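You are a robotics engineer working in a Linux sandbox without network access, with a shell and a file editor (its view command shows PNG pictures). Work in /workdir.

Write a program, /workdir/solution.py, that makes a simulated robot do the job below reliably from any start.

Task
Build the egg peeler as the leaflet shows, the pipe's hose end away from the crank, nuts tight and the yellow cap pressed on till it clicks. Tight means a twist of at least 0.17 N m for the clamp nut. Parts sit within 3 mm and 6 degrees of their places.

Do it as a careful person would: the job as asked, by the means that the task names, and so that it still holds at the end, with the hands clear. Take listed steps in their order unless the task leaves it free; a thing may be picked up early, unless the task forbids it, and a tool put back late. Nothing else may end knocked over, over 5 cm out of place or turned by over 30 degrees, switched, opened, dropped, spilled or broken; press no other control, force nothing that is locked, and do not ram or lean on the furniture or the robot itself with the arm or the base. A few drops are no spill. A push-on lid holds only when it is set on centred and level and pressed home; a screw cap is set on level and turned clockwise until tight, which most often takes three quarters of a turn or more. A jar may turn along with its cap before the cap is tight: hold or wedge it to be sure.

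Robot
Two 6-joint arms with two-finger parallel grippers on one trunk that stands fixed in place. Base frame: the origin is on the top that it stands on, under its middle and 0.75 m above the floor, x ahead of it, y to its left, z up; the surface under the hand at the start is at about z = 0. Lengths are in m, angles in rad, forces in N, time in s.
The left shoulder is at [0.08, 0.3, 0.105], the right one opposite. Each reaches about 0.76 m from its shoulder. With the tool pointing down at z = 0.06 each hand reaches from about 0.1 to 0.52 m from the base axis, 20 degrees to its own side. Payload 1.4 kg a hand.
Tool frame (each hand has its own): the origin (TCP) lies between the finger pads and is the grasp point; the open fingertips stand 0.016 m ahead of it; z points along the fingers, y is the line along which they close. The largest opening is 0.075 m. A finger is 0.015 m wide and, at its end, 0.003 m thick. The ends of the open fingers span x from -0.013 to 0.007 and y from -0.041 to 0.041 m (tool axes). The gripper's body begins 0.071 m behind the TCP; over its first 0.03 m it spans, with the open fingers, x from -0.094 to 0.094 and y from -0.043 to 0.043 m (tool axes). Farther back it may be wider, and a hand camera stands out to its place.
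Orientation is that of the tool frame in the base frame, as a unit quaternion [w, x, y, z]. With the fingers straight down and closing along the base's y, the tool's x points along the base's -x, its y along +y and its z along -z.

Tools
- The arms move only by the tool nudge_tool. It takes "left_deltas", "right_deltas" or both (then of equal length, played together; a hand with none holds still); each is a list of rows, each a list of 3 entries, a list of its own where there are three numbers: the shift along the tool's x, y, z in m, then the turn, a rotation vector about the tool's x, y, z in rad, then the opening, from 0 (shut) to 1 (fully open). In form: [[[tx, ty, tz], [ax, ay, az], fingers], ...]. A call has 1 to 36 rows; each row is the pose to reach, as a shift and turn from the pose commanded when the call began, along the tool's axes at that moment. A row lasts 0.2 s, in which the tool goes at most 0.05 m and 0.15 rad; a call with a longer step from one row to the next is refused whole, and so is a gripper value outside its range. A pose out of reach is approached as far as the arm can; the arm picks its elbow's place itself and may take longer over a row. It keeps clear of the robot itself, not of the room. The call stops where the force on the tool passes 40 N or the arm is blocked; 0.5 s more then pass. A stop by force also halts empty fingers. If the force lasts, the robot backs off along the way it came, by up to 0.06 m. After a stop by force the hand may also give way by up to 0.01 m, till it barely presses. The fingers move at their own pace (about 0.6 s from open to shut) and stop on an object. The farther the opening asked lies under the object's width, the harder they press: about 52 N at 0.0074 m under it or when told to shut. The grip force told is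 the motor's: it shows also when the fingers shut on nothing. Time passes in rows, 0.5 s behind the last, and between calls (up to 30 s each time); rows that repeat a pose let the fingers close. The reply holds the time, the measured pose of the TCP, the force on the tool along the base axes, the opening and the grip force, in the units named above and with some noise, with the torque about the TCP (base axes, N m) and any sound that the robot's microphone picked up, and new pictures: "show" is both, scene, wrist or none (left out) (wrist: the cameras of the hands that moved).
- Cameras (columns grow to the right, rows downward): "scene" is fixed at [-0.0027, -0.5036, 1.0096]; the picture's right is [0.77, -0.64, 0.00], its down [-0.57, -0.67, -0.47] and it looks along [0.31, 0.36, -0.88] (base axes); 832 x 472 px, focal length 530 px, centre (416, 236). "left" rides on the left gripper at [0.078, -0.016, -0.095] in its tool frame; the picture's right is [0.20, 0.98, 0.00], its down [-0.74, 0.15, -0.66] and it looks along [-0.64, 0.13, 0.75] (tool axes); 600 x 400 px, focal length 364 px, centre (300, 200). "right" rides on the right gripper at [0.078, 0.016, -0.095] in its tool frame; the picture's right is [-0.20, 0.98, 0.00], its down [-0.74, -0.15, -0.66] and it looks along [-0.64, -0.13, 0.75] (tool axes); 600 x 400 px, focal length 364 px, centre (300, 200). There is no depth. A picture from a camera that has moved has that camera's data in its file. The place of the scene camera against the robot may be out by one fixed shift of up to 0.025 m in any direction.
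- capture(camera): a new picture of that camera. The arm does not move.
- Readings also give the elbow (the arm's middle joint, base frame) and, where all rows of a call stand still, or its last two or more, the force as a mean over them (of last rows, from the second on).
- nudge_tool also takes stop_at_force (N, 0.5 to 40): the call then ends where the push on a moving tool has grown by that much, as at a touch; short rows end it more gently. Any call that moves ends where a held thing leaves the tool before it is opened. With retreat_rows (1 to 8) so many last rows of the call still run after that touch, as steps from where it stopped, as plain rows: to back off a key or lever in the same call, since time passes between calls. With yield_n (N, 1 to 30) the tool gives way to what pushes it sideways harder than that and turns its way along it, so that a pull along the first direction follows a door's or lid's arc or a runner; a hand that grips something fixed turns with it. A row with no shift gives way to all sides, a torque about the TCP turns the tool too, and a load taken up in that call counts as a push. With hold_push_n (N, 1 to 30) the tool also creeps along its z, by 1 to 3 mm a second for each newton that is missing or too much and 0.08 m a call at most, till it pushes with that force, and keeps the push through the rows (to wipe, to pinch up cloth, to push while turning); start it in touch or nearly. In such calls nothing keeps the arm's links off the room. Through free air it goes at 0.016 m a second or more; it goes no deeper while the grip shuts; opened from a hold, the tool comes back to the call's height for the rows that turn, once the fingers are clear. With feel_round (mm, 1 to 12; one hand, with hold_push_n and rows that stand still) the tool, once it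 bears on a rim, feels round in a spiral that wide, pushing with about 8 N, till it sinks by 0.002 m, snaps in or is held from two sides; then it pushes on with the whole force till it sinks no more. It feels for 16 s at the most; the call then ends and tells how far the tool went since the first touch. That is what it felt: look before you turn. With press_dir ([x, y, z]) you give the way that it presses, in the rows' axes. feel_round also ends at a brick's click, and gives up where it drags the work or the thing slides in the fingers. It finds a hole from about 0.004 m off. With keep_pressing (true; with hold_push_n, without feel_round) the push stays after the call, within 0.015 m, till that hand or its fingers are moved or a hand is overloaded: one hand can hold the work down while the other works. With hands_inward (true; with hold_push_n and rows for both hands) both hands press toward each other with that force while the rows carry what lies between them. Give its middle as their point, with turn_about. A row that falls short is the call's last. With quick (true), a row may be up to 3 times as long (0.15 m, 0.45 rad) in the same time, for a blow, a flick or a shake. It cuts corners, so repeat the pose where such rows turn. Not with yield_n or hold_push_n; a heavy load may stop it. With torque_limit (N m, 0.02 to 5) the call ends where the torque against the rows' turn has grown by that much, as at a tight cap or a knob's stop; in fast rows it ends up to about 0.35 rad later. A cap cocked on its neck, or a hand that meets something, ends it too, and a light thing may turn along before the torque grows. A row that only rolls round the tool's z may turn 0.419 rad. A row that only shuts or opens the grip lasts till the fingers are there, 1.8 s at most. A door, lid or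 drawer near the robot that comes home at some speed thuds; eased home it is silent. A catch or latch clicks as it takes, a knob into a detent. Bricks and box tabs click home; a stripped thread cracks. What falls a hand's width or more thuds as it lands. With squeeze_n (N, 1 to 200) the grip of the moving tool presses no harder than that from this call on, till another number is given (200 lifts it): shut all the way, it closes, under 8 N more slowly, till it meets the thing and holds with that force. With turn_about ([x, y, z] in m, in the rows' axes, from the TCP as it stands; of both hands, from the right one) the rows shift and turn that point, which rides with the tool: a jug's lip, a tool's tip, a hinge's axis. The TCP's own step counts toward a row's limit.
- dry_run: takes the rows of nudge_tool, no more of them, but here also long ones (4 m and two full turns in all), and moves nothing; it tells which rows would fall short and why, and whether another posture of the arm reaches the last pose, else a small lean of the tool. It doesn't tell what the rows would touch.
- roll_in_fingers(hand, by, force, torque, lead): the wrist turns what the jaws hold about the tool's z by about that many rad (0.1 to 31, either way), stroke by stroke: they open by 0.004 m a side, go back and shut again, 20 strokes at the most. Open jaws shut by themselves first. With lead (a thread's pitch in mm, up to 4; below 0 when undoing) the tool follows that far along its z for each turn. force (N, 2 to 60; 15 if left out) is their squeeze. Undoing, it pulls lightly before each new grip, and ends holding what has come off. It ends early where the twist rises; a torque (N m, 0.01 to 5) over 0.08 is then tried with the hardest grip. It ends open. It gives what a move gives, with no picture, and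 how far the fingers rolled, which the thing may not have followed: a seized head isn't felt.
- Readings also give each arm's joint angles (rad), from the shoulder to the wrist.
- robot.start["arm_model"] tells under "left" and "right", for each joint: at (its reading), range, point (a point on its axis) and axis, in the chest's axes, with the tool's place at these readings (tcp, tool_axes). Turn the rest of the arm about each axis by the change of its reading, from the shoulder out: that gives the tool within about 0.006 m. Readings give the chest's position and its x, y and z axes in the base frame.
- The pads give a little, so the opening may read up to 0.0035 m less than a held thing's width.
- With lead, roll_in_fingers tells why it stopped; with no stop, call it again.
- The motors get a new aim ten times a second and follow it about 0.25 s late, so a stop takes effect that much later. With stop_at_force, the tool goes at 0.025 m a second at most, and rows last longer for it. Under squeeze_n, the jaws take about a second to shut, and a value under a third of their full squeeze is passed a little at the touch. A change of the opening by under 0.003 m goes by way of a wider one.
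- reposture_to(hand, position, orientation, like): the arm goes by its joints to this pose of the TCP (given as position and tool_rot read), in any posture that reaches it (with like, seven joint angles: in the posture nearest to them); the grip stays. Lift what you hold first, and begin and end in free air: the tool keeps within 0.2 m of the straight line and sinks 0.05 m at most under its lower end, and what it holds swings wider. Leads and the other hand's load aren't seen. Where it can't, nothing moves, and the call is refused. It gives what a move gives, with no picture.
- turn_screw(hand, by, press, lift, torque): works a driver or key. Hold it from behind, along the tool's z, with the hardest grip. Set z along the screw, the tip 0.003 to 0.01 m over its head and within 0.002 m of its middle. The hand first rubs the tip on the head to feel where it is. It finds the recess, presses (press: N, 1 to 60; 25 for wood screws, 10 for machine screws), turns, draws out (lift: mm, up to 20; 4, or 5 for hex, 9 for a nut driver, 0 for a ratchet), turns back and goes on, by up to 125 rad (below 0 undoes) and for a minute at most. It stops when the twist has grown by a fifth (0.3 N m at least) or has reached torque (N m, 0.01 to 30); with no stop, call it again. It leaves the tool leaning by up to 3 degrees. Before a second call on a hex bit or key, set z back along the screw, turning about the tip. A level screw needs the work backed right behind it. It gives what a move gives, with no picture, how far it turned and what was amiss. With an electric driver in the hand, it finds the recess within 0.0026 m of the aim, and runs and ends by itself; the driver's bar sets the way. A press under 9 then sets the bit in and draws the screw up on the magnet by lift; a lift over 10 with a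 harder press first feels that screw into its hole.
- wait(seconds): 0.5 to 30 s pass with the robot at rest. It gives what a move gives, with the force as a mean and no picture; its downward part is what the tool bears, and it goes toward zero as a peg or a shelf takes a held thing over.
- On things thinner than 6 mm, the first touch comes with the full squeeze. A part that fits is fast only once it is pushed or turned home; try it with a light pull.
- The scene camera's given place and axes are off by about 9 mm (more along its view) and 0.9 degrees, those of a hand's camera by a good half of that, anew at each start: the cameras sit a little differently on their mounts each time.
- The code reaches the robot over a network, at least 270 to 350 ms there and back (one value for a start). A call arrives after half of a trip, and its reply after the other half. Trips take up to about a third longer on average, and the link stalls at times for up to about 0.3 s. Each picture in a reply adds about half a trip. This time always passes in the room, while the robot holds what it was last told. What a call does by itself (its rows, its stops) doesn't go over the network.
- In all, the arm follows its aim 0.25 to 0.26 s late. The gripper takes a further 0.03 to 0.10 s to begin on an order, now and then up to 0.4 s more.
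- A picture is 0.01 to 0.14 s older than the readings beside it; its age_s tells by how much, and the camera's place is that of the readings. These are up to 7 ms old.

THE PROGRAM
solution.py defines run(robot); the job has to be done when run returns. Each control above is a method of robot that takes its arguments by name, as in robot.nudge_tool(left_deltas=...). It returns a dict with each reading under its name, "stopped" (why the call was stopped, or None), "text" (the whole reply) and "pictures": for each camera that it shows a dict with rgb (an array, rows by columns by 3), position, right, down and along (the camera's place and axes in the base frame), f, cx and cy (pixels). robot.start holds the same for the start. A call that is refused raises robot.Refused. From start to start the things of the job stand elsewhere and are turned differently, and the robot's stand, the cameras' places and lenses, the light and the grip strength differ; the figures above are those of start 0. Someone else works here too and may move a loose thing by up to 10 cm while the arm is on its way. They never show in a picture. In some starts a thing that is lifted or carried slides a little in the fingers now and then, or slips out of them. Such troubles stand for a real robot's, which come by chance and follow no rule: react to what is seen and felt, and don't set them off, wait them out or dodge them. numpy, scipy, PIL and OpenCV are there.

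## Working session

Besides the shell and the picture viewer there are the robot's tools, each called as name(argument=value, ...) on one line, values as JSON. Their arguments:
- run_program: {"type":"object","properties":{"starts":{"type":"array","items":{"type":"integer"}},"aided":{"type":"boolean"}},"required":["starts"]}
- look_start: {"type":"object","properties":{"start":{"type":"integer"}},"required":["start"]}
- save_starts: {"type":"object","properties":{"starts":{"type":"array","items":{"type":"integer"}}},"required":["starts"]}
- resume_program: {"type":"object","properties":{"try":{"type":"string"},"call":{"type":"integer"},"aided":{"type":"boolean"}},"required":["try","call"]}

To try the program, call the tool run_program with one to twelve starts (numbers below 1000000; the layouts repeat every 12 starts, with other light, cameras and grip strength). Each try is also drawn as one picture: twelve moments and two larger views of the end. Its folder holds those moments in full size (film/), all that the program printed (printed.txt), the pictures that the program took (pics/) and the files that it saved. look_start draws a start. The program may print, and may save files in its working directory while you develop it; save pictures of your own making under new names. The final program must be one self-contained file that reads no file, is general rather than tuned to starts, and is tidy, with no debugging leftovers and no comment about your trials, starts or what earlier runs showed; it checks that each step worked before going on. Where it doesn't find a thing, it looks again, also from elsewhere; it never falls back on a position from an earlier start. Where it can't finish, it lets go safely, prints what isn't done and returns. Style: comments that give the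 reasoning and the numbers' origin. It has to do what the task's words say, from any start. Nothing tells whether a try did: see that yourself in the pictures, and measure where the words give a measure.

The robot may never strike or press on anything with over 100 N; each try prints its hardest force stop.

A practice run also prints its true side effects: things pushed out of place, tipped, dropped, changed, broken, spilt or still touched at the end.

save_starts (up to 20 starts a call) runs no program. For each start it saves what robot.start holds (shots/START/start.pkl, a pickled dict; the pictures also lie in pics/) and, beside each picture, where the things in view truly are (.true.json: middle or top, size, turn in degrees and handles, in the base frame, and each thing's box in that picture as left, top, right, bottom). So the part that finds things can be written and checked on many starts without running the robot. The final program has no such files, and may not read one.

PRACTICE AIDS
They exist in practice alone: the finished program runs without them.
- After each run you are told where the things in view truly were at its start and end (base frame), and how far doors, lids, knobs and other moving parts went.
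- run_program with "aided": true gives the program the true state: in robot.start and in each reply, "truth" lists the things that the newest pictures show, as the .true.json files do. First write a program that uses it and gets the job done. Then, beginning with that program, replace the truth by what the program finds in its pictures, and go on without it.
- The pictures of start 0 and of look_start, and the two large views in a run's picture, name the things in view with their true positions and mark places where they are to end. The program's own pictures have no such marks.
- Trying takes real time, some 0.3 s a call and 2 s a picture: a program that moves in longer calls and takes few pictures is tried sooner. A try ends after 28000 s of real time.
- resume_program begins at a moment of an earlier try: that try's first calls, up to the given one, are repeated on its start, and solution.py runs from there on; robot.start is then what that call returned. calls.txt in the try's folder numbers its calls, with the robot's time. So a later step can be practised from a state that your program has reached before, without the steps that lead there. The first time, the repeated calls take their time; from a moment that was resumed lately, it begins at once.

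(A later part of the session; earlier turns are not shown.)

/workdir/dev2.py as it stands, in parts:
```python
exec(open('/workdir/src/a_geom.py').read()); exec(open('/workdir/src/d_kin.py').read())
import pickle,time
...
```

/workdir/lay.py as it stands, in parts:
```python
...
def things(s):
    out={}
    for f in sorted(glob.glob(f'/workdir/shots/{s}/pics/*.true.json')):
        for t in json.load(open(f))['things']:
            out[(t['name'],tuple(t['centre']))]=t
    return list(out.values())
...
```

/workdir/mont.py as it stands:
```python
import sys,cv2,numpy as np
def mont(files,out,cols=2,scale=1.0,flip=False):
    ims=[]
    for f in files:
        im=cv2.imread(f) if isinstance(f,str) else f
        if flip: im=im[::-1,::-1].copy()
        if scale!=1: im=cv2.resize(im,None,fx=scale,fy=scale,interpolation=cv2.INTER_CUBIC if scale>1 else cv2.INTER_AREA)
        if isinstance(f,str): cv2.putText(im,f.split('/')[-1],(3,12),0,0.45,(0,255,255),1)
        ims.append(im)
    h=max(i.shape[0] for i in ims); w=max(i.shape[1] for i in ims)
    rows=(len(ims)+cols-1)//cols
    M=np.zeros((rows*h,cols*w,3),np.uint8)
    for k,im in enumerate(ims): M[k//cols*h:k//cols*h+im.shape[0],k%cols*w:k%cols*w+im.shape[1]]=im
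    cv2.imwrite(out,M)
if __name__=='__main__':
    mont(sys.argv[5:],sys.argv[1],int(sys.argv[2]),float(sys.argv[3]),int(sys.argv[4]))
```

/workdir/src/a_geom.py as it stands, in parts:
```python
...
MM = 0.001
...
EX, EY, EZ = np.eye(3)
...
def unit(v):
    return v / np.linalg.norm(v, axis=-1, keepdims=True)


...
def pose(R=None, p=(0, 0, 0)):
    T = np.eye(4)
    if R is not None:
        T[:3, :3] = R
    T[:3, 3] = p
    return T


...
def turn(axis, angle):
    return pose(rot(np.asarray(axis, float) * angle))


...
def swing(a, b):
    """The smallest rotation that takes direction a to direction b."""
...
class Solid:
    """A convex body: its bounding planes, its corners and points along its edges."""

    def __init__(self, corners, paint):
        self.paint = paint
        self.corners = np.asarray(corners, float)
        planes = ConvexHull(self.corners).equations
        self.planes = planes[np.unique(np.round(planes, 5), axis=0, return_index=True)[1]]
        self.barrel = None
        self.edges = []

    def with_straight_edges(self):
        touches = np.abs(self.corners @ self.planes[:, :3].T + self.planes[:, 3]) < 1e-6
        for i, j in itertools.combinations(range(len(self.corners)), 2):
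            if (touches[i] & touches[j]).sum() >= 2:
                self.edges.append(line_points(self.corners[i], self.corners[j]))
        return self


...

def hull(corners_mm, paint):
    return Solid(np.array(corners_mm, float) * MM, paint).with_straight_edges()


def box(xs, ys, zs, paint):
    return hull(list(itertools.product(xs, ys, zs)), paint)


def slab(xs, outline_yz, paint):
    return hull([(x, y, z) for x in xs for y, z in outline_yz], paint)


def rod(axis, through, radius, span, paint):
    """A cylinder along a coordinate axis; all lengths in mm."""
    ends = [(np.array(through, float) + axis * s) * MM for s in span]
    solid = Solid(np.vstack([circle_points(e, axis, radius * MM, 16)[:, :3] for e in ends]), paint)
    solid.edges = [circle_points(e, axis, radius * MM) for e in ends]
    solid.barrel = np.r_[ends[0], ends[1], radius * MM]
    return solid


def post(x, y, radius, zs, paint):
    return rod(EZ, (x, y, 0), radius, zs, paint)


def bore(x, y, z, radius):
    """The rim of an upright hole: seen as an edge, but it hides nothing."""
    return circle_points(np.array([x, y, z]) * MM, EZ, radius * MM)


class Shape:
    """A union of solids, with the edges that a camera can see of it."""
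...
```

run_program(starts=[0,1,2,3,4,5,6,7,8,9,10,11], aided=true)

```text
start 0: the program ran to its end; ended at 29 s after 9 calls; force stops 0; side effects: none; picture: runs/009_start0/film.png
truly, at the start (base frame, m): peeler frame middle [0.383, 0.065, 0.053], turned 176.0 degrees; shell pan middle [0.114, 0.478, 0.014], turned -31.0 degrees; bearing block middle [0.278, 0.402, 0.021], turned 6.0 degrees; bearing block middle [0.245, 0.201, 0.018], turned -122.0 degrees; drive roller middle [0.351, 0.334, 0.026], turned -95.0 degrees; idle roller middle [0.407, 0.339, 0.026], turned -95.0 degrees; spray pipe middle [0.463, 0.328, 0.028], turned -95.0 degrees; bearing clamp middle [0.36, -0.087, 0.032], turned -174.0 degrees; side guard middle [0.435, -0.22, 0.031], turned -90.0 degrees; bearing clamp middle [0.351, -0.44, 0.032], turned 102.0 degrees; side guard middle [0.49, -0.22, 0.031], turned -90.0 degrees; spacer middle [0.176, -0.447, 0.013], turned -59.0 degrees; crank wheel middle [0.583, -0.442, 0.02], turned 58.0 degrees; clamp nut middle [0.176, -0.402, 0.007], turned 164.0 degrees; clamp nut middle [0.396, -0.341, 0.015], turned 111.0 degrees; clamp nut middle [0.232, -0.126, 0.011], turned -174.0 degrees
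truly, at the end (base frame, m): peeler frame middle [0.383, 0.065, 0.053], turned 176.0 degrees; shell pan middle [0.114, 0.478, 0.014], turned -31.0 degrees; bearing block middle [0.278, 0.402, 0.021], turned 6.0 degrees; bearing block middle [0.245, 0.201, 0.018], turned -122.0 degrees; drive roller middle [0.351, 0.334, 0.026], turned -95.0 degrees; idle roller middle [0.407, 0.339, 0.026], turned -95.0 degrees; spray pipe middle [0.463, 0.328, 0.028], turned -95.0 degrees; bearing clamp middle [0.36, -0.087, 0.032], turned -174.0 degrees; side guard middle [0.435, -0.22, 0.031], turned -90.0 degrees; bearing clamp middle [0.351, -0.44, 0.032], turned 102.0 degrees; side guard middle [0.49, -0.22, 0.031], turned -90.0 degrees; spacer middle [0.176, -0.447, 0.013], turned -59.0 degrees; crank wheel middle [0.583, -0.442, 0.02], turned 58.0 degrees; clamp nut middle [0.176, -0.402, 0.007], turned 164.0 degrees; clamp nut middle [0.396, -0.341, 0.015], turned 111.0 degrees; clamp nut middle [0.232, -0.126, 0.011], turned -174.0 degrees
real 29.293686151504517 robot 28.6

start 1: the program ran to its end; ended at 28 s after 9 calls; force stops 0; side effects: none; picture: runs/009_start1/film.png
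truly, at the start (base frame, m): peeler frame middle [0.33, -0.005, 0.053], turned -90.0 degrees; shell pan middle [0.162, 0.427, 0.018], turned 47.0 degrees; bearing block middle [0.171, 0.212, 0.018], turned -123.0 degrees; bearing block middle [0.449, 0.077, 0.013], turned 178.0 degrees; drive roller middle [0.353, 0.309, 0.026], turned -88.0 degrees; idle roller middle [0.408, 0.322, 0.026], turned -88.0 degrees; spray pipe middle [0.465, 0.318, 0.028], turned -88.0 degrees; bearing clamp middle [0.352, -0.307, 0.04], turned 117.0 degrees; side guard middle [0.435, -0.27, 0.031], turned -90.0 degrees; bearing clamp middle [0.09, -0.423, 0.032], turned 176.0 degrees; side guard middle [0.49, -0.27, 0.031], turned -90.0 degrees; spacer middle [0.25, -0.245, 0.021], turned 12.0 degrees; crank wheel middle [0.413, -0.432, 0.028], turned 55.0 degrees; clamp nut middle [0.09, 0.031, 0.007], turned 93.0 degrees; clamp nut middle [0.211, 0.006, 0.007], turned -21.0 degrees; spindle cap middle [0.148, -0.379, 0.008], turned 147.0 degrees
truly, at the end (base frame, m): peeler frame middle [0.33, -0.005, 0.053], turned -90.0 degrees; shell pan middle [0.162, 0.427, 0.018], turned 47.0 degrees; bearing block middle [0.171, 0.212, 0.018], turned -123.0 degrees; bearing block middle [0.449, 0.077, 0.013], turned 178.0 degrees; drive roller middle [0.353, 0.309, 0.026], turned -88.0 degrees; idle roller middle [0.408, 0.322, 0.026], turned -88.0 degrees; spray pipe middle [0.465, 0.318, 0.028], turned -88.0 degrees; bearing clamp middle [0.352, -0.307, 0.04], turned 117.0 degrees; side guard middle [0.435, -0.27, 0.031], turned -90.0 degrees; bearing clamp middle [0.09, -0.423, 0.032], turned 176.0 degrees; side guard middle [0.49, -0.27, 0.031], turned -90.0 degrees; spacer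 middle [0.25, -0.245, 0.021], turned 12.0 degrees; crank wheel middle [0.413, -0.432, 0.028], turned 55.0 degrees; clamp nut middle [0.442, -0.083, 0.007], turned 15.0 degrees; clamp nut middle [0.15, -0.233, 0.007], turned -126.0 degrees; clamp nut middle [0.211, 0.006, 0.007], turned -21.0 degrees
real 33.273885011672974 robot 27.9

start 2: the program ran to its end; ended at 29 s after 9 calls; force stops 0; side effects: none; picture: runs/009_start2/film.png
truly, at the start (base frame, m): peeler frame middle [0.331, 0.107, 0.053], turned -100.0 degrees; shell pan middle [0.27, 0.375, 0.022], turned 39.0 degrees; bearing block middle [0.368, 0.578, 0.013], turned 95.0 degrees; bearing block middle [0.131, 0.153, 0.013], turned 131.0 degrees; drive roller middle [0.369, 0.408, 0.026], turned -90.0 degrees; idle roller middle [0.424, 0.418, 0.026], turned -90.0 degrees; spray pipe middle [0.569, 0.449, 0.009], turned 103.0 degrees; bearing clamp middle [0.315, -0.399, 0.032], turned -61.0 degrees; side guard middle [0.435, -0.17, 0.031], turned -90.0 degrees; bearing clamp middle [0.146, -0.013, 0.032], turned 169.0 degrees; side guard middle [0.49, -0.17, 0.031], turned -90.0 degrees; crank wheel middle [0.501, -0.381, 0.024], turned 43.0 degrees; clamp nut middle [0.383, -0.149, 0.015], turned 29.0 degrees; clamp nut middle [0.21, -0.161, 0.011], turned 3.0 degrees; clamp nut middle [0.295, -0.206, 0.015], turned 171.0 degrees; clamp nut middle [0.36, -0.202, 0.015], turned 69.0 degrees
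truly, at the end (base frame, m): peeler frame middle [0.331, 0.107, 0.053], turned -100.0 degrees; shell pan middle [0.27, 0.375, 0.022], turned 39.0 degrees; bearing block middle [0.368, 0.578, 0.013], turned 95.0 degrees; bearing block middle [0.131, 0.153, 0.013], turned 131.0 degrees; drive roller middle [0.369, 0.408, 0.026], turned -90.0 degrees; idle roller middle [0.424, 0.418, 0.026], turned -90.0 degrees; spray pipe middle [0.569, 0.449, 0.009], turned 103.0 degrees; bearing clamp middle [0.315, -0.399, 0.032], turned -61.0 degrees; side guard middle [0.435, -0.17, 0.031], turned -90.0 degrees; bearing clamp middle [0.146, -0.013, 0.032], turned 169.0 degrees; side guard middle [0.49, -0.17, 0.031], turned -90.0 degrees; spacer middle [0.34, -0.103, 0.021], turned -84.0 degrees; crank wheel middle [0.501, -0.381, 0.024], turned 43.0 degrees; clamp nut middle [0.383, -0.149, 0.015], turned 29.0 degrees; clamp nut middle [0.21, -0.161, 0.011], turned 3.0 degrees; clamp nut middle [0.295, -0.206, 0.015], turned 171.0 degrees
real 31.70879602432251 robot 28.6

start 3: the program ran to its end; ended at 29 s after 9 calls; force stops 0; side effects: none; picture: runs/009_start3/film.png
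truly, at the start (base frame, m): peeler frame middle [0.452, -0.1, 0.053], turned 94.0 degrees; shell pan middle [0.263, 0.173, 0.022], turned -17.0 degrees; bearing block middle [0.256, 0.049, 0.018], turned 167.0 degrees; bearing block middle [0.111, -0.133, 0.013], turned 66.0 degrees; drive roller middle [0.369, 0.208, 0.026], turned -90.0 degrees; idle roller middle [0.424, 0.219, 0.026], turned -90.0 degrees; spray pipe middle [0.481, 0.213, 0.028], turned -90.0 degrees; bearing clamp middle [0.277, -0.105, 0.032], turned 140.0 degrees; side guard middle [0.435, -0.37, 0.031], turned -90.0 degrees; bearing clamp middle [0.114, -0.465, 0.032], turned 66.0 degrees; side guard middle [0.49, -0.37, 0.031], turned -90.0 degrees; spacer middle [0.192, -0.421, 0.01], turned 78.0 degrees; crank wheel middle [0.321, -0.398, 0.028], turned -83.0 degrees; clamp nut middle [0.378, -0.606, 0.007], turned -161.0 degrees; clamp nut middle [0.343, -0.563, 0.011], turned 177.0 degrees; clamp nut middle [0.301, -0.317, 0.015], turned -125.0 degrees
truly, at the end (base frame, m): peeler frame middle [0.452, -0.1, 0.053], turned 94.0 degrees; shell pan middle [0.263, 0.173, 0.022], turned -17.0 degrees; bearing block middle [0.256, 0.049, 0.018], turned 167.0 degrees; bearing block middle [0.111, -0.133, 0.013], turned 66.0 degrees; drive roller middle [0.369, 0.208, 0.026], turned -90.0 degrees; idle roller middle [0.424, 0.219, 0.026], turned -90.0 degrees; spray pipe middle [0.481, 0.213, 0.028], turned -90.0 degrees; bearing clamp middle [0.277, -0.105, 0.032], turned 140.0 degrees; side guard middle [0.435, -0.37, 0.031], turned -90.0 degrees; bearing clamp middle [0.114, -0.465, 0.032], turned 66.0 degrees; side guard middle [0.49, -0.37, 0.031], turned -90.0 degrees; spacer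 middle [0.192, -0.421, 0.01], turned 78.0 degrees; crank wheel middle [0.321, -0.398, 0.028], turned -83.0 degrees; clamp nut middle [0.378, -0.606, 0.007], turned -161.0 degrees; clamp nut middle [0.343, -0.563, 0.011], turned 177.0 degrees; clamp nut middle [0.257, -0.584, 0.007], turned 70.0 degrees
real 32.08214330673218 robot 28.2

start 4: the program ran to its end; ended at 29 s after 9 calls; force stops 0; side effects: none; picture: runs/009_start4/film.png
truly, at the start (base frame, m): peeler frame middle [0.384, 0.002, 0.053], turned 107.0 degrees; shell pan middle [0.19, 0.279, 0.019], turned 111.0 degrees; bearing block middle [0.345, 0.471, 0.013], turned 87.0 degrees; bearing block middle [0.318, 0.248, 0.021], turned 0.0 degrees; drive roller middle [0.369, 0.308, 0.026], turned -90.0 degrees; idle roller middle [0.424, 0.319, 0.026], turned -90.0 degrees; spray pipe middle [0.481, 0.313, 0.028], turned -90.0 degrees; bearing clamp middle [0.185, -0.292, 0.032], turned 3.0 degrees; side guard middle [0.435, -0.27, 0.031], turned -90.0 degrees; bearing clamp middle [0.111, -0.471, 0.032], turned 164.0 degrees; side guard middle [0.49, -0.27, 0.031], turned -90.0 degrees; spacer middle [0.599, -0.247, 0.013], turned 178.0 degrees; crank wheel middle [0.409, -0.442, 0.028], turned 166.0 degrees; clamp nut middle [0.325, -0.23, 0.015], turned 145.0 degrees; clamp nut middle [0.245, 0.039, 0.007], turned -159.0 degrees; clamp nut middle [0.216, -0.496, 0.007], turned 178.0 degrees
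truly, at the end (base frame, m): peeler frame middle [0.384, 0.002, 0.053], turned 107.0 degrees; shell pan middle [0.19, 0.279, 0.019], turned 111.0 degrees; bearing block middle [0.318, 0.248, 0.021], turned 0.0 degrees; drive roller middle [0.369, 0.308, 0.026], turned -90.0 degrees; idle roller middle [0.424, 0.319, 0.026], turned -90.0 degrees; spray pipe middle [0.481, 0.313, 0.028], turned -90.0 degrees; bearing clamp middle [0.185, -0.292, 0.032], turned 3.0 degrees; side guard middle [0.435, -0.27, 0.031], turned -90.0 degrees; bearing clamp middle [0.111, -0.471, 0.032], turned 164.0 degrees; side guard middle [0.49, -0.27, 0.031], turned -90.0 degrees; spacer middle [0.599, -0.247, 0.013], turned 178.0 degrees; crank wheel middle [0.409, -0.442, 0.028], turned 166.0 degrees; clamp nut middle [0.325, -0.23, 0.015], turned 145.0 degrees; clamp nut middle [0.245, 0.039, 0.007], turned -159.0 degrees; clamp nut middle [0.216, -0.496, 0.007], turned 178.0 degrees; clamp nut middle [0.66, -0.245, 0.007], turned 63.0 degrees
real 33.69356393814087 robot 28.3

start 5: the program ran to its end; ended at 28 s after 9 calls; force stops 0; side effects: none; picture: runs/009_start5/film.png
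truly, at the start (base frame, m): peeler frame middle [0.33, -0.005, 0.053], turned -90.0 degrees; shell pan middle [0.16, 0.235, 0.014], turned -97.0 degrees; bearing block middle [0.196, 0.401, 0.018], turned -127.0 degrees; bearing block middle [0.115, -0.018, 0.013], turned -24.0 degrees; drive roller middle [0.369, 0.308, 0.026], turned -90.0 degrees; idle roller middle [0.424, 0.319, 0.026], turned -90.0 degrees; spray pipe middle [0.312, 0.331, 0.018], turned 93.0 degrees; bearing clamp middle [0.469, -0.077, 0.032], turned 126.0 degrees; side guard middle [0.435, -0.27, 0.031], turned -90.0 degrees; bearing clamp middle [0.321, -0.252, 0.04], turned -168.0 degrees; side guard middle [0.49, -0.27, 0.031], turned -90.0 degrees; spacer middle [0.52, -0.26, 0.021], turned -66.0 degrees; crank wheel middle [0.414, -0.422, 0.028], turned 44.0 degrees; clamp nut middle [0.216, -0.071, 0.007], turned -114.0 degrees; clamp nut middle [0.117, -0.437, 0.007], turned -35.0 degrees; clamp nut middle [0.173, -0.108, 0.007], turned 95.0 degrees
truly, at the end (base frame, m): peeler frame middle [0.33, -0.005, 0.053], turned -90.0 degrees; shell pan middle [0.16, 0.235, 0.014], turned -97.0 degrees; bearing block middle [0.196, 0.401, 0.018], turned -127.0 degrees; bearing block middle [0.115, -0.018, 0.013], turned -24.0 degrees; drive roller middle [0.369, 0.308, 0.026], turned -90.0 degrees; idle roller middle [0.424, 0.319, 0.026], turned -90.0 degrees; spray pipe middle [0.312, 0.331, 0.018], turned 93.0 degrees; bearing clamp middle [0.469, -0.077, 0.032], turned 126.0 degrees; side guard middle [0.435, -0.27, 0.031], turned -90.0 degrees; bearing clamp middle [0.321, -0.252, 0.04], turned -168.0 degrees; side guard middle [0.49, -0.27, 0.031], turned -90.0 degrees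; spacer middle [0.52, -0.26, 0.021], turned -66.0 degrees; crank wheel middle [0.414, -0.422, 0.028], turned 44.0 degrees; clamp nut middle [0.216, -0.071, 0.007], turned -114.0 degrees; clamp nut middle [0.117, -0.437, 0.007], turned -35.0 degrees; clamp nut middle [0.272, -0.483, 0.007], turned -127.0 degrees
real 33.64757180213928 robot 28.0

start 6: the program ran to its end; ended at 30 s after 9 calls; force stops 0; side effects: none; picture: runs/009_start6/film.png
truly, at the start (base frame, m): peeler frame middle [0.33, -0.121, 0.053], turned 38.0 degrees; shell pan middle [0.232, 0.314, 0.022], turned -120.0 degrees; bearing block middle [0.075, 0.094, 0.013], turned 90.0 degrees; bearing block middle [0.258, 0.138, 0.021], turned 167.0 degrees; drive roller middle [0.369, 0.208, 0.026], turned -90.0 degrees; idle roller middle [0.424, 0.219, 0.026], turned -90.0 degrees; spray pipe middle [0.481, 0.213, 0.028], turned -90.0 degrees; bearing clamp middle [0.305, -0.357, 0.04], turned 0.0 degrees; side guard middle [0.435, -0.37, 0.031], turned -90.0 degrees; bearing clamp middle [0.328, -0.529, 0.04], turned 141.0 degrees; side guard middle [0.49, -0.37, 0.031], turned -90.0 degrees; spacer middle [0.256, -0.497, 0.021], turned 134.0 degrees; crank wheel middle [0.45, -0.493, 0.028], turned 0.0 degrees; clamp nut middle [0.228, -0.552, 0.012], turned 84.0 degrees; clamp nut middle [0.18, -0.297, 0.007], turned -37.0 degrees; clamp nut middle [0.417, -0.574, 0.007], turned -3.0 degrees
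truly, at the end (base frame, m): peeler frame middle [0.33, -0.121, 0.053], turned 38.0 degrees; shell pan middle [0.232, 0.314, 0.022], turned -120.0 degrees; bearing block middle [0.075, 0.094, 0.013], turned 90.0 degrees; bearing block middle [0.258, 0.138, 0.021], turned 167.0 degrees; drive roller middle [0.369, 0.208, 0.026], turned -90.0 degrees; idle roller middle [0.424, 0.219, 0.026], turned -90.0 degrees; spray pipe middle [0.481, 0.213, 0.028], turned -90.0 degrees; bearing clamp middle [0.305, -0.357, 0.04], turned 0.0 degrees; side guard middle [0.435, -0.37, 0.031], turned -90.0 degrees; bearing clamp middle [0.328, -0.529, 0.04], turned 141.0 degrees; side guard middle [0.49, -0.37, 0.031], turned -90.0 degrees; spacer middle [0.256, -0.497, 0.021], turned 134.0 degrees; crank wheel middle [0.45, -0.493, 0.028], turned 0.0 degrees; clamp nut middle [0.228, -0.552, 0.012], turned 84.0 degrees; clamp nut middle [0.18, -0.297, 0.007], turned -37.0 degrees; clamp nut middle [0.417, -0.574, 0.007], turned -3.0 degrees
real 32.12837290763855 robot 29.8

start 7: the program ran to its end; ended at 29 s after 9 calls; force stops 0; side effects: none; picture: runs/009_start7/film.png
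truly, at the start (base frame, m): peeler frame middle [0.343, 0.162, 0.053], turned -175.0 degrees; shell pan middle [0.19, 0.46, 0.02], turned 48.0 degrees; bearing block middle [0.315, 0.471, 0.021], turned 1.0 degrees; bearing block middle [0.212, 0.303, 0.02], turned -56.0 degrees; drive roller middle [0.367, 0.407, 0.026], turned -89.0 degrees; idle roller middle [0.422, 0.418, 0.026], turned -89.0 degrees; spray pipe middle [0.479, 0.413, 0.028], turned -89.0 degrees; bearing clamp middle [0.312, -0.113, 0.04], turned -86.0 degrees; side guard middle [0.435, -0.17, 0.031], turned -90.0 degrees; bearing clamp middle [0.272, -0.004, 0.032], turned 89.0 degrees; side guard middle [0.49, -0.17, 0.031], turned -90.0 degrees; spacer middle [0.16, -0.055, 0.013], turned -5.0 degrees; crank wheel middle [0.416, -0.339, 0.028], turned -47.0 degrees; clamp nut middle [0.121, -0.175, 0.007], turned 17.0 degrees; clamp nut middle [0.104, -0.118, 0.007], turned -79.0 degrees; clamp nut middle [0.407, -0.22, 0.015], turned 3.0 degrees
truly, at the end (base frame, m): peeler frame middle [0.343, 0.162, 0.053], turned -175.0 degrees; shell pan middle [0.19, 0.46, 0.02], turned 48.0 degrees; bearing block middle [0.315, 0.471, 0.021], turned 1.0 degrees; bearing block middle [0.212, 0.303, 0.02], turned -56.0 degrees; drive roller middle [0.367, 0.407, 0.026], turned -89.0 degrees; idle roller middle [0.422, 0.418, 0.026], turned -89.0 degrees; spray pipe middle [0.479, 0.413, 0.028], turned -89.0 degrees; bearing clamp middle [0.312, -0.113, 0.04], turned -86.0 degrees; side guard middle [0.435, -0.17, 0.031], turned -90.0 degrees; bearing clamp middle [0.272, -0.004, 0.032], turned 89.0 degrees; side guard middle [0.49, -0.17, 0.031], turned -90.0 degrees; spacer middle [0.16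, -0.055, 0.013], turned -5.0 degrees; crank wheel middle [0.416, -0.339, 0.028], turned -47.0 degrees; clamp nut middle [0.121, -0.175, 0.007], turned 17.0 degrees; clamp nut middle [0.104, -0.118, 0.007], turned -79.0 degrees; clamp nut middle [0.407, -0.22, 0.015], turned 3.0 degrees
real 34.669193744659424 robot 28.1

start 8: the program ran to its end; ended at 29 s after 9 calls; force stops 0; side effects: none; picture: runs/009_start8/film.png
truly, at the start (base frame, m): peeler frame middle [0.321, 0.164, 0.053], turned -89.0 degrees; shell pan middle [0.154, 0.501, 0.019], turned 0.0 degrees; bearing block middle [0.175, 0.373, 0.018], turned 135.0 degrees; bearing block middle [0.469, 0.216, 0.013], turned 70.0 degrees; drive roller middle [0.35, 0.468, 0.026], turned -86.0 degrees; idle roller middle [0.404, 0.482, 0.026], turned -85.0 degrees; spray pipe middle [0.47, 0.577, 0.015], turned -72.0 degrees; bearing clamp middle [0.49, 0.066, 0.032], turned -22.0 degrees; side guard middle [0.419, -0.113, 0.031], turned -90.0 degrees; bearing clamp middle [0.226, -0.345, 0.032], turned -62.0 degrees; side guard middle [0.474, -0.113, 0.031], turned -90.0 degrees; spacer middle [0.202, 0.245, 0.013], turned 137.0 degrees; crank wheel middle [0.463, -0.323, 0.024], turned -66.0 degrees; clamp nut middle [0.197, 0.142, 0.007], turned 150.0 degrees; clamp nut middle [0.162, -0.065, 0.007], turned -131.0 degrees; clamp nut middle [0.056, -0.166, 0.007], turned 80.0 degrees
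truly, at the end (base frame, m): peeler frame middle [0.321, 0.164, 0.053], turned -89.0 degrees; shell pan middle [0.154, 0.501, 0.019], turned 0.0 degrees; bearing block middle [0.469, 0.216, 0.013], turned 70.0 degrees; drive roller middle [0.35, 0.468, 0.026], turned -86.0 degrees; idle roller middle [0.404, 0.482, 0.026], turned -85.0 degrees; spray pipe middle [0.47, 0.577, 0.015], turned -72.0 degrees; bearing clamp middle [0.49, 0.066, 0.032], turned -22.0 degrees; side guard middle [0.419, -0.113, 0.031], turned -90.0 degrees; bearing clamp middle [0.226, -0.345, 0.032], turned -62.0 degrees; side guard middle [0.474, -0.113, 0.031], turned -90.0 degrees; spacer middle [0.202, 0.245, 0.013], turned 137.0 degrees; crank wheel middle [0.463, -0.323, 0.024], turned -66.0 degrees; clamp nut middle [0.197, 0.142, 0.007], turned 150.0 degrees; clamp nut middle [0.162, -0.065, 0.007], turned -131.0 degrees; clamp nut middle [0.235, -0.211, 0.015], turned -93.0 degrees; spindle cap middle [0.272, -0.165, 0.016], turned -29.0 degrees
real 33.55884528160095 robot 28.8

start 9: the program ran to its end; ended at 29 s after 9 calls; force stops 0; side effects: none; picture: runs/009_start9/film.png
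truly, at the start (base frame, m): peeler frame middle [0.275, 0.075, 0.053], turned -89.0 degrees; shell pan middle [0.163, 0.469, 0.021], turned 11.0 degrees; bearing block middle [0.212, 0.392, 0.021], turned -78.0 degrees; bearing block middle [0.58, 0.426, 0.013], turned 174.0 degrees; drive roller middle [0.319, 0.408, 0.026], turned -90.0 degrees; idle roller middle [0.374, 0.419, 0.026], turned -90.0 degrees; spray pipe middle [0.458, 0.363, 0.018], turned 88.0 degrees; bearing clamp middle [0.117, -0.195, 0.032], turned -118.0 degrees; side guard middle [0.385, -0.17, 0.031], turned -90.0 degrees; bearing clamp middle [0.254, -0.24, 0.04], turned -165.0 degrees; side guard middle [0.44, -0.17, 0.031], turned -90.0 degrees; spacer middle [0.173, -0.023, 0.013], turned -165.0 degrees; crank wheel middle [0.532, -0.201, 0.02], turned 147.0 degrees; clamp nut middle [0.212, -0.396, 0.007], turned -160.0 degrees; clamp nut middle [0.411, -0.352, 0.012], turned -117.0 degrees; clamp nut middle [0.129, 0.074, 0.007], turned -51.0 degrees
truly, at the end (base frame, m): peeler frame middle [0.275, 0.075, 0.053], turned -89.0 degrees; shell pan middle [0.163, 0.469, 0.021], turned 11.0 degrees; bearing block middle [0.212, 0.392, 0.021], turned -78.0 degrees; bearing block middle [0.58, 0.426, 0.013], turned 174.0 degrees; drive roller middle [0.319, 0.408, 0.026], turned -90.0 degrees; idle roller middle [0.374, 0.419, 0.026], turned -90.0 degrees; spray pipe middle [0.458, 0.363, 0.018], turned 88.0 degrees; bearing clamp middle [0.117, -0.195, 0.032], turned -118.0 degrees; side guard middle [0.385, -0.17, 0.031], turned -90.0 degrees; bearing clamp middle [0.254, -0.24, 0.04], turned -165.0 degrees; side guard middle [0.44, -0.17, 0.031], turned -90.0 degrees; spacer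 middle [0.173, -0.023, 0.013], turned -165.0 degrees; crank wheel middle [0.532, -0.201, 0.02], turned 147.0 degrees; clamp nut middle [0.212, -0.396, 0.007], turned -160.0 degrees; clamp nut middle [0.411, -0.352, 0.012], turned -117.0 degrees; clamp nut middle [0.129, 0.074, 0.007], turned -51.0 degrees
real 31.06878662109375 robot 28.2

start 10: the program ran to its end; ended at 29 s after 9 calls; force stops 0; side effects: none; picture: runs/009_start10/film.png
truly, at the start (base frame, m): peeler frame middle [0.307, -0.017, 0.053], turned -93.0 degrees; shell pan middle [0.234, 0.449, 0.021], turned -76.0 degrees; bearing block middle [0.319, 0.43, 0.021], turned -166.0 degrees; drive roller middle [0.369, 0.308, 0.026], turned -90.0 degrees; idle roller middle [0.424, 0.319, 0.026], turned -90.0 degrees; spray pipe middle [0.5, -0.025, 0.01], turned 86.0 degrees; bearing clamp middle [0.188, -0.063, 0.032], turned -7.0 degrees; side guard middle [0.435, -0.27, 0.031], turned -90.0 degrees; bearing clamp middle [0.291, -0.278, 0.04], turned 179.0 degrees; side guard middle [0.49, -0.27, 0.031], turned -90.0 degrees; crank wheel middle [0.406, -0.467, 0.025], turned -12.0 degrees; clamp nut middle [0.189, -0.382, 0.007], turned 176.0 degrees; clamp nut middle [0.322, -0.437, 0.015], turned 176.0 degrees; clamp nut middle [0.118, -0.172, 0.007], turned 99.0 degrees; clamp nut middle [0.186, -0.453, 0.007], turned 24.0 degrees; spindle cap middle [0.596, -0.249, 0.008], turned 112.0 degrees
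truly, at the end (base frame, m): peeler frame middle [0.307, -0.017, 0.053], turned -93.0 degrees; shell pan middle [0.234, 0.449, 0.021], turned -76.0 degrees; bearing block middle [0.319, 0.43, 0.021], turned -166.0 degrees; bearing block middle [0.438, -0.028, 0.013], turned 10.0 degrees; drive roller middle [0.369, 0.308, 0.026], turned -90.0 degrees; idle roller middle [0.424, 0.319, 0.026], turned -90.0 degrees; spray pipe middle [0.5, -0.025, 0.01], turned 86.0 degrees; bearing clamp middle [0.188, -0.063, 0.032], turned -7.0 degrees; side guard middle [0.435, -0.27, 0.031], turned -90.0 degrees; bearing clamp middle [0.291, -0.278, 0.04], turned 179.0 degrees; side guard middle [0.49, -0.27, 0.031], turned -90.0 degrees; crank wheel middle [0.406, -0.467, 0.025], turned -12.0 degrees; clamp nut middle [0.189, -0.382, 0.007], turned 176.0 degrees; clamp nut middle [0.322, -0.437, 0.015], turned 176.0 degrees; clamp nut middle [0.186, -0.453, 0.007], turned 24.0 degrees; spindle cap middle [0.596, -0.249, 0.008], turned 112.0 degrees
real 34.94461512565613 robot 28.7

start 11: the program ran to its end; ended at 29 s after 9 calls; force stops 0; side effects: none; picture: runs/009_start11/film.png
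truly, at the start (base frame, m): peeler frame middle [0.358, 0.14, 0.053], turned 172.0 degrees; shell pan middle [0.255, 0.45, 0.022], turned -90.0 degrees; bearing block middle [0.148, 0.413, 0.013], turned 5.0 degrees; bearing block middle [0.318, 0.348, 0.021], turned 0.0 degrees; drive roller middle [0.369, 0.408, 0.026], turned -90.0 degrees; idle roller middle [0.424, 0.419, 0.026], turned -90.0 degrees; spray pipe middle [0.481, 0.413, 0.028], turned -90.0 degrees; bearing clamp middle [0.349, -0.073, 0.034], turned -90.0 degrees; side guard middle [0.435, -0.17, 0.031], turned -90.0 degrees; side guard middle [0.49, -0.17, 0.031], turned -90.0 degrees; spacer middle [0.14, 0.101, 0.013], turned 121.0 degrees; crank wheel middle [0.409, -0.312, 0.028], turned 65.0 degrees; clamp nut middle [0.271, -0.263, 0.015], turned -158.0 degrees; clamp nut middle [0.27, -0.398, 0.007], turned 92.0 degrees; clamp nut middle [0.219, -0.057, 0.007], turned -70.0 degrees; clamp nut middle [0.229, 0.023, 0.007], turned -17.0 degrees
truly, at the end (base frame, m): peeler frame middle [0.358, 0.14, 0.053], turned 172.0 degrees; shell pan middle [0.255, 0.45, 0.022], turned -90.0 degrees; bearing block middle [0.148, 0.413, 0.013], turned 5.0 degrees; bearing block middle [0.318, 0.348, 0.021], turned 0.0 degrees; drive roller middle [0.369, 0.408, 0.026], turned -90.0 degrees; idle roller middle [0.424, 0.419, 0.026], turned -90.0 degrees; spray pipe middle [0.481, 0.413, 0.028], turned -90.0 degrees; bearing clamp middle [0.349, -0.073, 0.034], turned -90.0 degrees; side guard middle [0.435, -0.17, 0.031], turned -90.0 degrees; bearing clamp middle [0.381, -0.007, 0.032], turned -78.0 degrees; side guard middle [0.49, -0.17, 0.031], turned -90.0 degrees; spacer middle [0.14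, 0.101, 0.013], turned 121.0 degrees; crank wheel middle [0.409, -0.312, 0.028], turned 65.0 degrees; clamp nut middle [0.271, -0.263, 0.015], turned -158.0 degrees; clamp nut middle [0.27, -0.398, 0.007], turned 92.0 degrees; clamp nut middle [0.219, -0.057, 0.007], turned -70.0 degrees
real 33.75897455215454 robot 28.6
```

```bash
cd /workdir; ls runs; ls -la --time-style=full-iso runs/*/log.pkl | tail -12
```

```text
002_start0
003_start0
004_start1
005_start1
006_start1
007_start1
008_start5
009_start0
009_start1
009_start10
009_start11
009_start2
009_start3
009_start4
009_start5
009_start6
009_start7
009_start8
009_start9
-rw-r--r-- 1 agent agent 12740403 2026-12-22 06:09:26.617461418 +0000 runs/009_start0/log.pkl
-rw-r--r-- 1 agent agent 12740424 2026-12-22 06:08:51.425462998 +0000 runs/009_start1/log.pkl
-rw-r--r-- 1 agent agent 12740424 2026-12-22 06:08:51.469462997 +0000 runs/009_start10/log.pkl
-rw-r--r-- 1 agent agent 12740383 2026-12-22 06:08:51.733462985 +0000 runs/009_start11/log.pkl
-rw-r--r-- 1 agent agent 12740394 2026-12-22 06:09:30.553461241 +0000 runs/009_start2/log.pkl
-rw-r--r-- 1 agent agent 12740425 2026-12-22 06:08:49.429463088 +0000 runs/009_start3/log.pkl
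-rw-r--r-- 1 agent agent 12740409 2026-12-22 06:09:11.337462104 +0000 runs/009_start4/log.pkl
-rw-r--r-- 1 agent agent 12740429 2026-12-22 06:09:10.813462128 +0000 runs/009_start5/log.pkl
-rw-r--r-- 1 agent agent 12740415 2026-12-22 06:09:30.401461248 +0000 runs/009_start6/log.pkl
-rw-r--r-- 1 agent agent 12740446 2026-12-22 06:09:10.077462161 +0000 runs/009_start7/log.pkl
-rw-r--r-- 1 agent agent 12740411 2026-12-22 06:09:06.281462331 +0000 runs/009_start8/log.pkl
-rw-r--r-- 1 agent agent 12740389 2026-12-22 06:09:27.685461370 +0000 runs/009_start9/log.pkl
```

```bash
cd /workdir
python - <<'E'
import pickle,cv2,numpy as np
from mont import mont
L=pickle.load(open('runs/009_start2/log.pkl','rb'))
ims=[L[i]['pictures'][h]['rgb'][:,:,::-1] for h,idx in (('left',(2,3,5)),('right',(2,3,5))) for i in idx]
mont(ims,'v/a.png',3,1,0)
E
```

```text
(no output)
```

View /workdir/v/a.png

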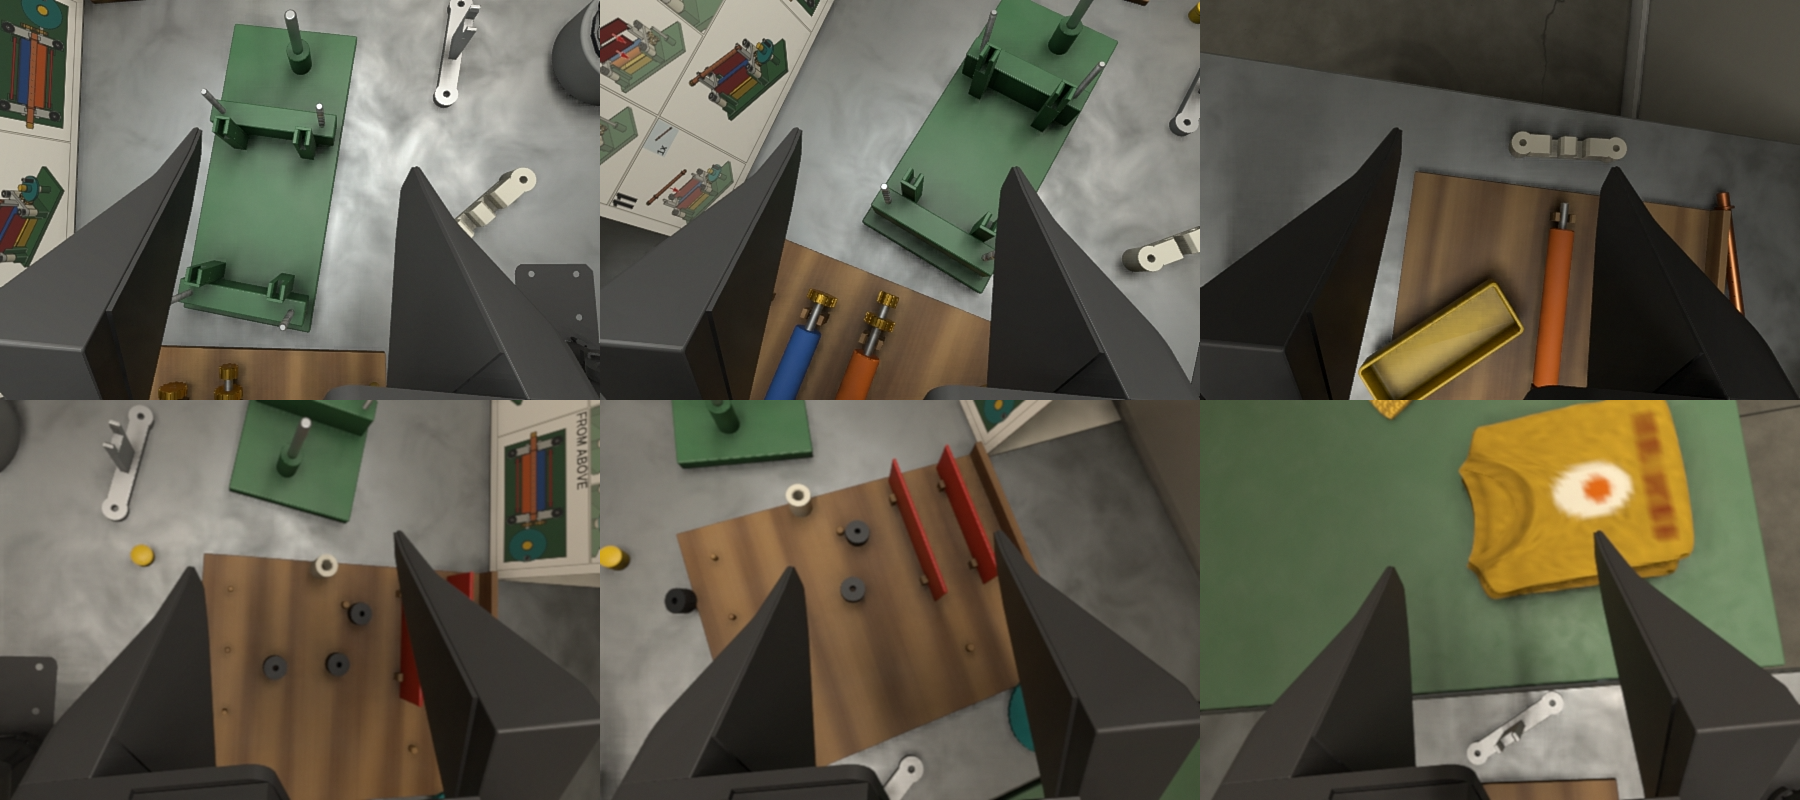

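```bash
cd /workdir; cat > src/b_models.py <<'E'


# ---------------------------------------------------------------- the kit
# Sizes are in mm, measured on the parts. The frame's origin is on the table under the middle
# of its plate, with x toward the crank; most other origins are at the part's middle.

PIERS, STUD_Y, ROLLER_Y, GUARD_Y, SPINDLE_XY = (-125, 45), 47, 13, 35, (113, -13)
PLATE_TOP, PIER_TOP, STUD_TOP, SLOT_FLOOR, BOSS_TOP, SPINDLE_TOP = 16, 49, 99, 60, 47.5, 104.6
BOTH = (-1, 1)


def frame_shape():
    solids = [box((-149.5, 149.5), (-64.5, 64.5), (4, PLATE_TOP)),
              post(*SPINDLE_XY, 10.75, (PLATE_TOP, BOSS_TOP)),
              post(*SPINDLE_XY, 4.9, (BOSS_TOP, SPINDLE_TOP), False)]
    for x, inward in zip(PIERS, (1, -1)):
        solids.append(box((x - 10.5, x + 10.5), (-58.5, 58.5), (PLATE_TOP, PIER_TOP)))
        back, wall, mouth = x + inward * np.array([13.2, 15.45, 27.3])
        for side in BOTH:
            y = side * GUARD_Y
            solids += [post(x, side * STUD_Y, 2.7, (PIER_TOP, STUD_TOP), False),
                       box((back, mouth), (y - 6.6, y + 6.6), (PLATE_TOP, SLOT_FLOOR)),
                       box((back, wall), (y - 6.6, y + 6.6), (SLOT_FLOOR, 81.4))]
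            solids += [box((wall, mouth), (y + 2.8 * s, y + 6.6 * s), (SLOT_FLOOR, 81.4)) for s in BOTH]
    return Shape(solids)


def pan_shape():
    def wall(xs, ys):
        return hull([(x - lean * np.sign(x), y - lean * np.sign(y), z)
                     for x in xs for y in ys for z, lean in ((-11, 0.5), (13.6, 0))])
    return Shape([box((-72, 72), (-26.6, 26.6), (-14, -11))]
                 + [wall((-72.5, 72.5), (24.7 * s, 27.1 * s)) for s in BOTH]
                 + [wall((70.1 * s, 72.5 * s), (-27.1, 27.1)) for s in BOTH])


def block_shape():
    bar = (-8.95, 8.95)
    middle = [(-8.3, -4.5), (8.3, -4.5), (8.3, 9.2), (5.7, 13), (-5.7, 13), (-8.3, 9.2)]
    outer = [(47, -4.5), (47, 13), (20.3, 13), (17.7, 9.2), (17.7, -4.5)]
    return Shape([box(bar, (-47, 47), (-13, -4.5)), slab(bar, middle)]
                 + [post(0, STUD_Y * s, 11, (-13, 13)) for s in BOTH]
                 + [slab(bar, [(y * s, z) for y, z in outer]) for s in BOTH],
                 [bore(0, STUD_Y * s, z, 3.5) for s in BOTH for z in (-13, 13)])


def clamp_shape():
    """Its origin is 20 mm over its underside."""
    prong = [(11.3, 30), (11.3, 44), (8.5, 44), (6.7, 41), (6.7, 30)]
    return Shape([box((-8.9, 8.9), (-47, 47), (-20, -11.7)),
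                  box((-3.85, 3.85), (-11.3, 11.3), (-11.7, 30))]
                 + [post(0, STUD_Y * s, 11, (-20, -11.7)) for s in BOTH]
                 + [slab((-3.85, 3.85), [(y * s, z) for y, z in prong]) for s in BOTH],
                 [bore(0, STUD_Y * s, z, 3.35) for s in BOTH for z in (-20, -11.7)])


def shaft(radius, span, painted=True):
    return rod(EX, (0, 0, 0), radius, span, painted)


def roller_shape(driven):
    """Its origin is in the middle of the rubber; the gears are toward +x."""
    solids = [shaft(12, (-73, 73)), shaft(13, (98.2, 106), False),
              shaft(4, (-99.5, 117.6 if driven else 98.2), False)]
    return Shape(solids + [shaft(8.5, (117.6, 127.5), False)] * driven)


def pipe_shape():
    """Its origin is midway between the collars; the hose end is toward -x."""
    return Shape([shaft(6, (-112.1, 93.6)), shaft(6.65, (-123.7, -112.1), False)]
                 + [shaft(9.2, (78 * s - 1.2, 78 * s + 1.2)) for s in BOTH])


def ring_shape(radius, height, hole):
    return Shape([post(0, 0, radius, (-height / 2, height / 2))],
                 [bore(0, 0, s * height / 2, hole) for s in BOTH])


def wheel_shape():
    """Its origin is on its axis, 10 mm over its underside; the handle is toward +x."""
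    return Shape([post(0, 0, 40, (-10, -2)), post(0, 0, 11.9, (-2, 12)),
                  post(31, 0, 6.75, (-2, 30), False)], [bore(0, 0, z, 5.15) for z in (-10, 12)])


def cap_shape():
    return Shape([post(0, 0, 9.9, (-8, 5))])


class Kind:
    """A kind of thing. `ups` are the directions of its own that can point up when it lies loose;
    `spin` is the axis about which it is round, `flips` those of half turns that leave it alike."""

    def __init__(self, name, shape, colour, count=1, ups=(EZ,), spin=None, flips=()):
        self.name, self.shape, self.colour, self.count, self.spin = name, shape, colour, count, spin
        self.twins = [np.eye(4)] + [turn(axis, np.pi) for axis in flips]
        self.radius = np.linalg.norm(shape.corners, axis=1).max()
        self.rests = [pose(swing(up, EZ), (0, 0, -(shape.corners @ unit(up)).min())) for up in ups]


FRAME = Kind("frame", frame_shape(), "green")
PAN = Kind("shell pan", pan_shape(), "yellow", 1, (EZ, -EZ, EY), flips=[EZ])
BLOCK = Kind("bearing block", block_shape(), "pale", 2, (EZ, -EZ, EX), flips=[EZ])
DRIVE = Kind("drive roller", roller_shape(True), "orange", spin=EX)
IDLER = Kind("idle roller", roller_shape(False), "blue", spin=EX)
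CLAMP = Kind("bearing clamp", clamp_shape(), "pale", 2, (EZ, EX - 0.13 * EZ), flips=[EZ])
NUT = Kind("clamp nut", ring_shape(11.4, 14, 3.1), "dark", 4, (EZ, EX), EZ, [EX])
GUARD = Kind("side guard", Shape([box((-68.6, 68.6), (-1.9, 1.9), (-20.8, 20.8))]), "red", 2,
             (EZ, EY), flips=[EX, EY, EZ])
SPACER = Kind("spacer", ring_shape(11, 26, 5.4), "pale", 1, (EZ, EX), EZ, [EX])
WHEEL = Kind("crank wheel", wheel_shape(), "teal", 1, (EZ, -EZ - 0.41 * EX))
CAP = Kind("spindle cap", cap_shape(), "yellow", 1, (EZ, EX), EZ)
PIPE = Kind("spray pipe", pipe_shape(), "copper", spin=EX)
PARTS = (PAN, BLOCK, DRIVE, IDLER, CLAMP, NUT, GUARD, SPACER, WHEEL, CAP, PIPE)
E
python - <<'E'
import re
s=open('/workdir/src/a_geom.py').read()
s=s.replace('''    def __init__(self, corners, paint):
        self.paint = paint''','''    def __init__(self, corners, painted):
        self.painted = painted''')
s=s.replace('def hull(corners_mm, paint):\n    return Solid(np.array(corners_mm, float) * MM, paint)','def hull(corners_mm, painted=True):\n    return Solid(np.array(corners_mm, float) * MM, painted)')
s=s.replace('def box(xs, ys, zs, paint):\n    return hull(list(itertools.product(xs, ys, zs)), paint)','def box(xs, ys, zs, painted=True):\n    return hull(list(itertools.product(xs, ys, zs)), painted)')
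s=s.replace('def slab(xs, outline_yz, paint):\n    return hull([(x, y, z) for x in xs for y, z in outline_yz], paint)','def slab(xs, outline_yz):\n    return hull([(x, y, z) for x in xs for y, z in outline_yz])')
s=s.replace('def rod(axis, through, radius, span, paint):','def rod(axis, through, radius, span, painted=True):').replace('for e in ends]), paint)','for e in ends]), painted)')
s=s.replace('def post(x, y, radius, zs, paint):\n    return rod(EZ, (x, y, 0), radius, zs, paint)','def post(x, y, radius, zs, painted=True):\n    return rod(EZ, (x, y, 0), radius, zs, painted)')
s=s.replace('"""A convex body: its bounding planes, its corners and points along its edges."""','"""A convex body: its bounding planes, its corners and points along its edges.\n    `painted` tells whether it has the main colour of the thing that it belongs to."""')
open('/workdir/src/a_geom.py','w').write(s)
E
cat dims.py; python - <<'E'
import pickle,cv2,numpy as np
from kin import *
# colour statistics at true places in the scene picture are coarse; print per-camera grey balance instead
for s in range(12):
    L=pickle.load(open(f'/workdir/runs/009_start{s}/log.pkl','rb')); o=[]
    for h in ('left','right'):
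        for i in (2,6):
            im=L[i]['pictures'][h]['rgb'].astype(float); m=im.mean(2); sat=(im.max(2)-im.min(2))/(m+1); ok=(sat<0.2)&(m>np.percentile(m,40))
            c=np.median(im[ok]/m[ok][:,None],0); o.append(f"{c[0]:.2f},{c[2]:.2f} L{np.median(m[ok]):.0f} ")
    print(s,o)
E
```

```text
import os; os.environ['OPENBLAS_NUM_THREADS']='1'
from vis0 import *
from scipy.spatial import cKDTree
def refine(build,P,keys,D,sigmas=(3,2,1.5,1,1,0.7),freepose=True,info=None):
    """D: list of [view,T,occ]"""
    for sg in sigmas:
        S=build(P); Sp=[build({**P,k:P[k]+0.2}) for k in keys]; K=len(keys)
        A=np.eye(K)/4.**2; b=np.zeros(K); back=[]; tot=[]
        for d in D:
            v,T=d[0],d[1]; E=visible(v,S,T,d[2] if len(d)>2 else (),2000); eye=inv(T)[:3,3]
            if len(E)<10: back.append(None); continue
            X,uv,n,ln=project(v,T,E); at,st=profile(v,uv,n,np.ceil(2.5*sg+1))
            w=st*np.exp(-0.5*(at/sg)**2); W=w.sum(1)+1e-9; e=(w*at).sum(1)/W; wt=W/(W+0.15)*np.minimum(ln,1)*w.max(1)/(2*sg)**2; tot.append(w.max(1).mean())
            a=np.c_[n,-(n*X[:,:2]).sum(1)/X[:,2]]*v.f/X[:,2:]; J=np.c_[a,np.cross(X-T[:3,3],a)]
            Jp=[]
            for s in Sp:
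                O=s.outline(eye); f=lambda E:np.c_[E[:,:3],np.abs(E[:,3:])*0.004]
                dd,j=cKDTree(f(O)).query(f(E)); dx=O[j,:3]-E[:,:3]; t=unit(E[:,3:]+O[j,3:]*np.sign((E[:,3:]*O[j,3:]).sum(1))[:,None]+1e-9); dx-=t*(dx*t).sum(1)[:,None]; dx[np.linalg.norm(dx,axis=1)>0.00045]=0
                Jp.append(((dx@T[:3,:3].T)*a).sum(1)/0.2)
            Jp=np.array(Jp).T; H=(J*wt[:,None]).T@J+(np.diag([1/0.05**2]*3+[1/0.3**2]*3) if info is None else info); B=(J*wt[:,None]).T@Jp; Hi=np.linalg.inv(H); g=J.T@(wt*e)
            A+=(Jp*wt[:,None]).T@Jp-B.T@Hi@B; b+=Jp.T@(wt*e)-B.T@Hi@g; back.append((Hi,B,g))
        dp=np.linalg.solve(A,b)
        for k,x in zip(keys,dp): P[k]=round(float(P[k]+x),2)
        for d,bk in zip(D,back):
            if bk: d[1]=nudged(d[1],bk[0]@(bk[2]-bk[1]@dp))
    print(round(np.mean(tot),3),P)
    return P
0 ['1.00,0.99 L183 ', '1.02,0.98 L91 ', '1.00,0.99 L149 ', '1.01,0.99 L140 ']
1 ['1.01,0.95 L187 ', '1.02,0.94 L129 ', '1.04,0.94 L152 ', '1.05,0.93 L135 ']
2 ['1.01,0.98 L150 ', '1.01,0.97 L126 ', '1.04,0.94 L131 ', '1.04,0.95 L150 ']
3 ['1.06,0.94 L162 ', '1.07,0.92 L93 ', '1.03,0.97 L141 ', '1.03,0.97 L137 ']
4 ['1.02,0.96 L161 ', '1.04,0.94 L92 ', '1.04,0.95 L110 ', '1.05,0.94 L98 ']
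5 ['1.04,0.96 L205 ', '1.05,0.95 L157 ', '1.02,0.98 L194 ', '1.03,0.97 L158 ']
6 ['1.06,0.93 L148 ', '1.08,0.91 L81 ', '1.04,0.95 L144 ', '1.04,0.95 L147 ']
7 ['1.02,0.97 L206 ', '1.04,0.95 L150 ', '1.06,0.93 L153 ', '1.07,0.92 L145 ']
8 ['0.99,1.00 L200 ', '0.99,0.99 L174 ', '0.99,1.00 L181 ', '0.99,1.00 L183 ']
9 ['0.93,1.06 L194 ', '0.94,1.05 L163 ', '0.98,1.02 L194 ', '0.99,1.01 L171 ']
10 ['1.01,0.99 L177 ', '1.02,0.97 L96 ', '1.00,0.99 L157 ', '1.00,0.98 L151 ']
11 ['1.01,1.00 L172 ', '1.01,0.98 L142 ', '1.00,1.00 L169 ', '1.00,1.00 L153 ']
```

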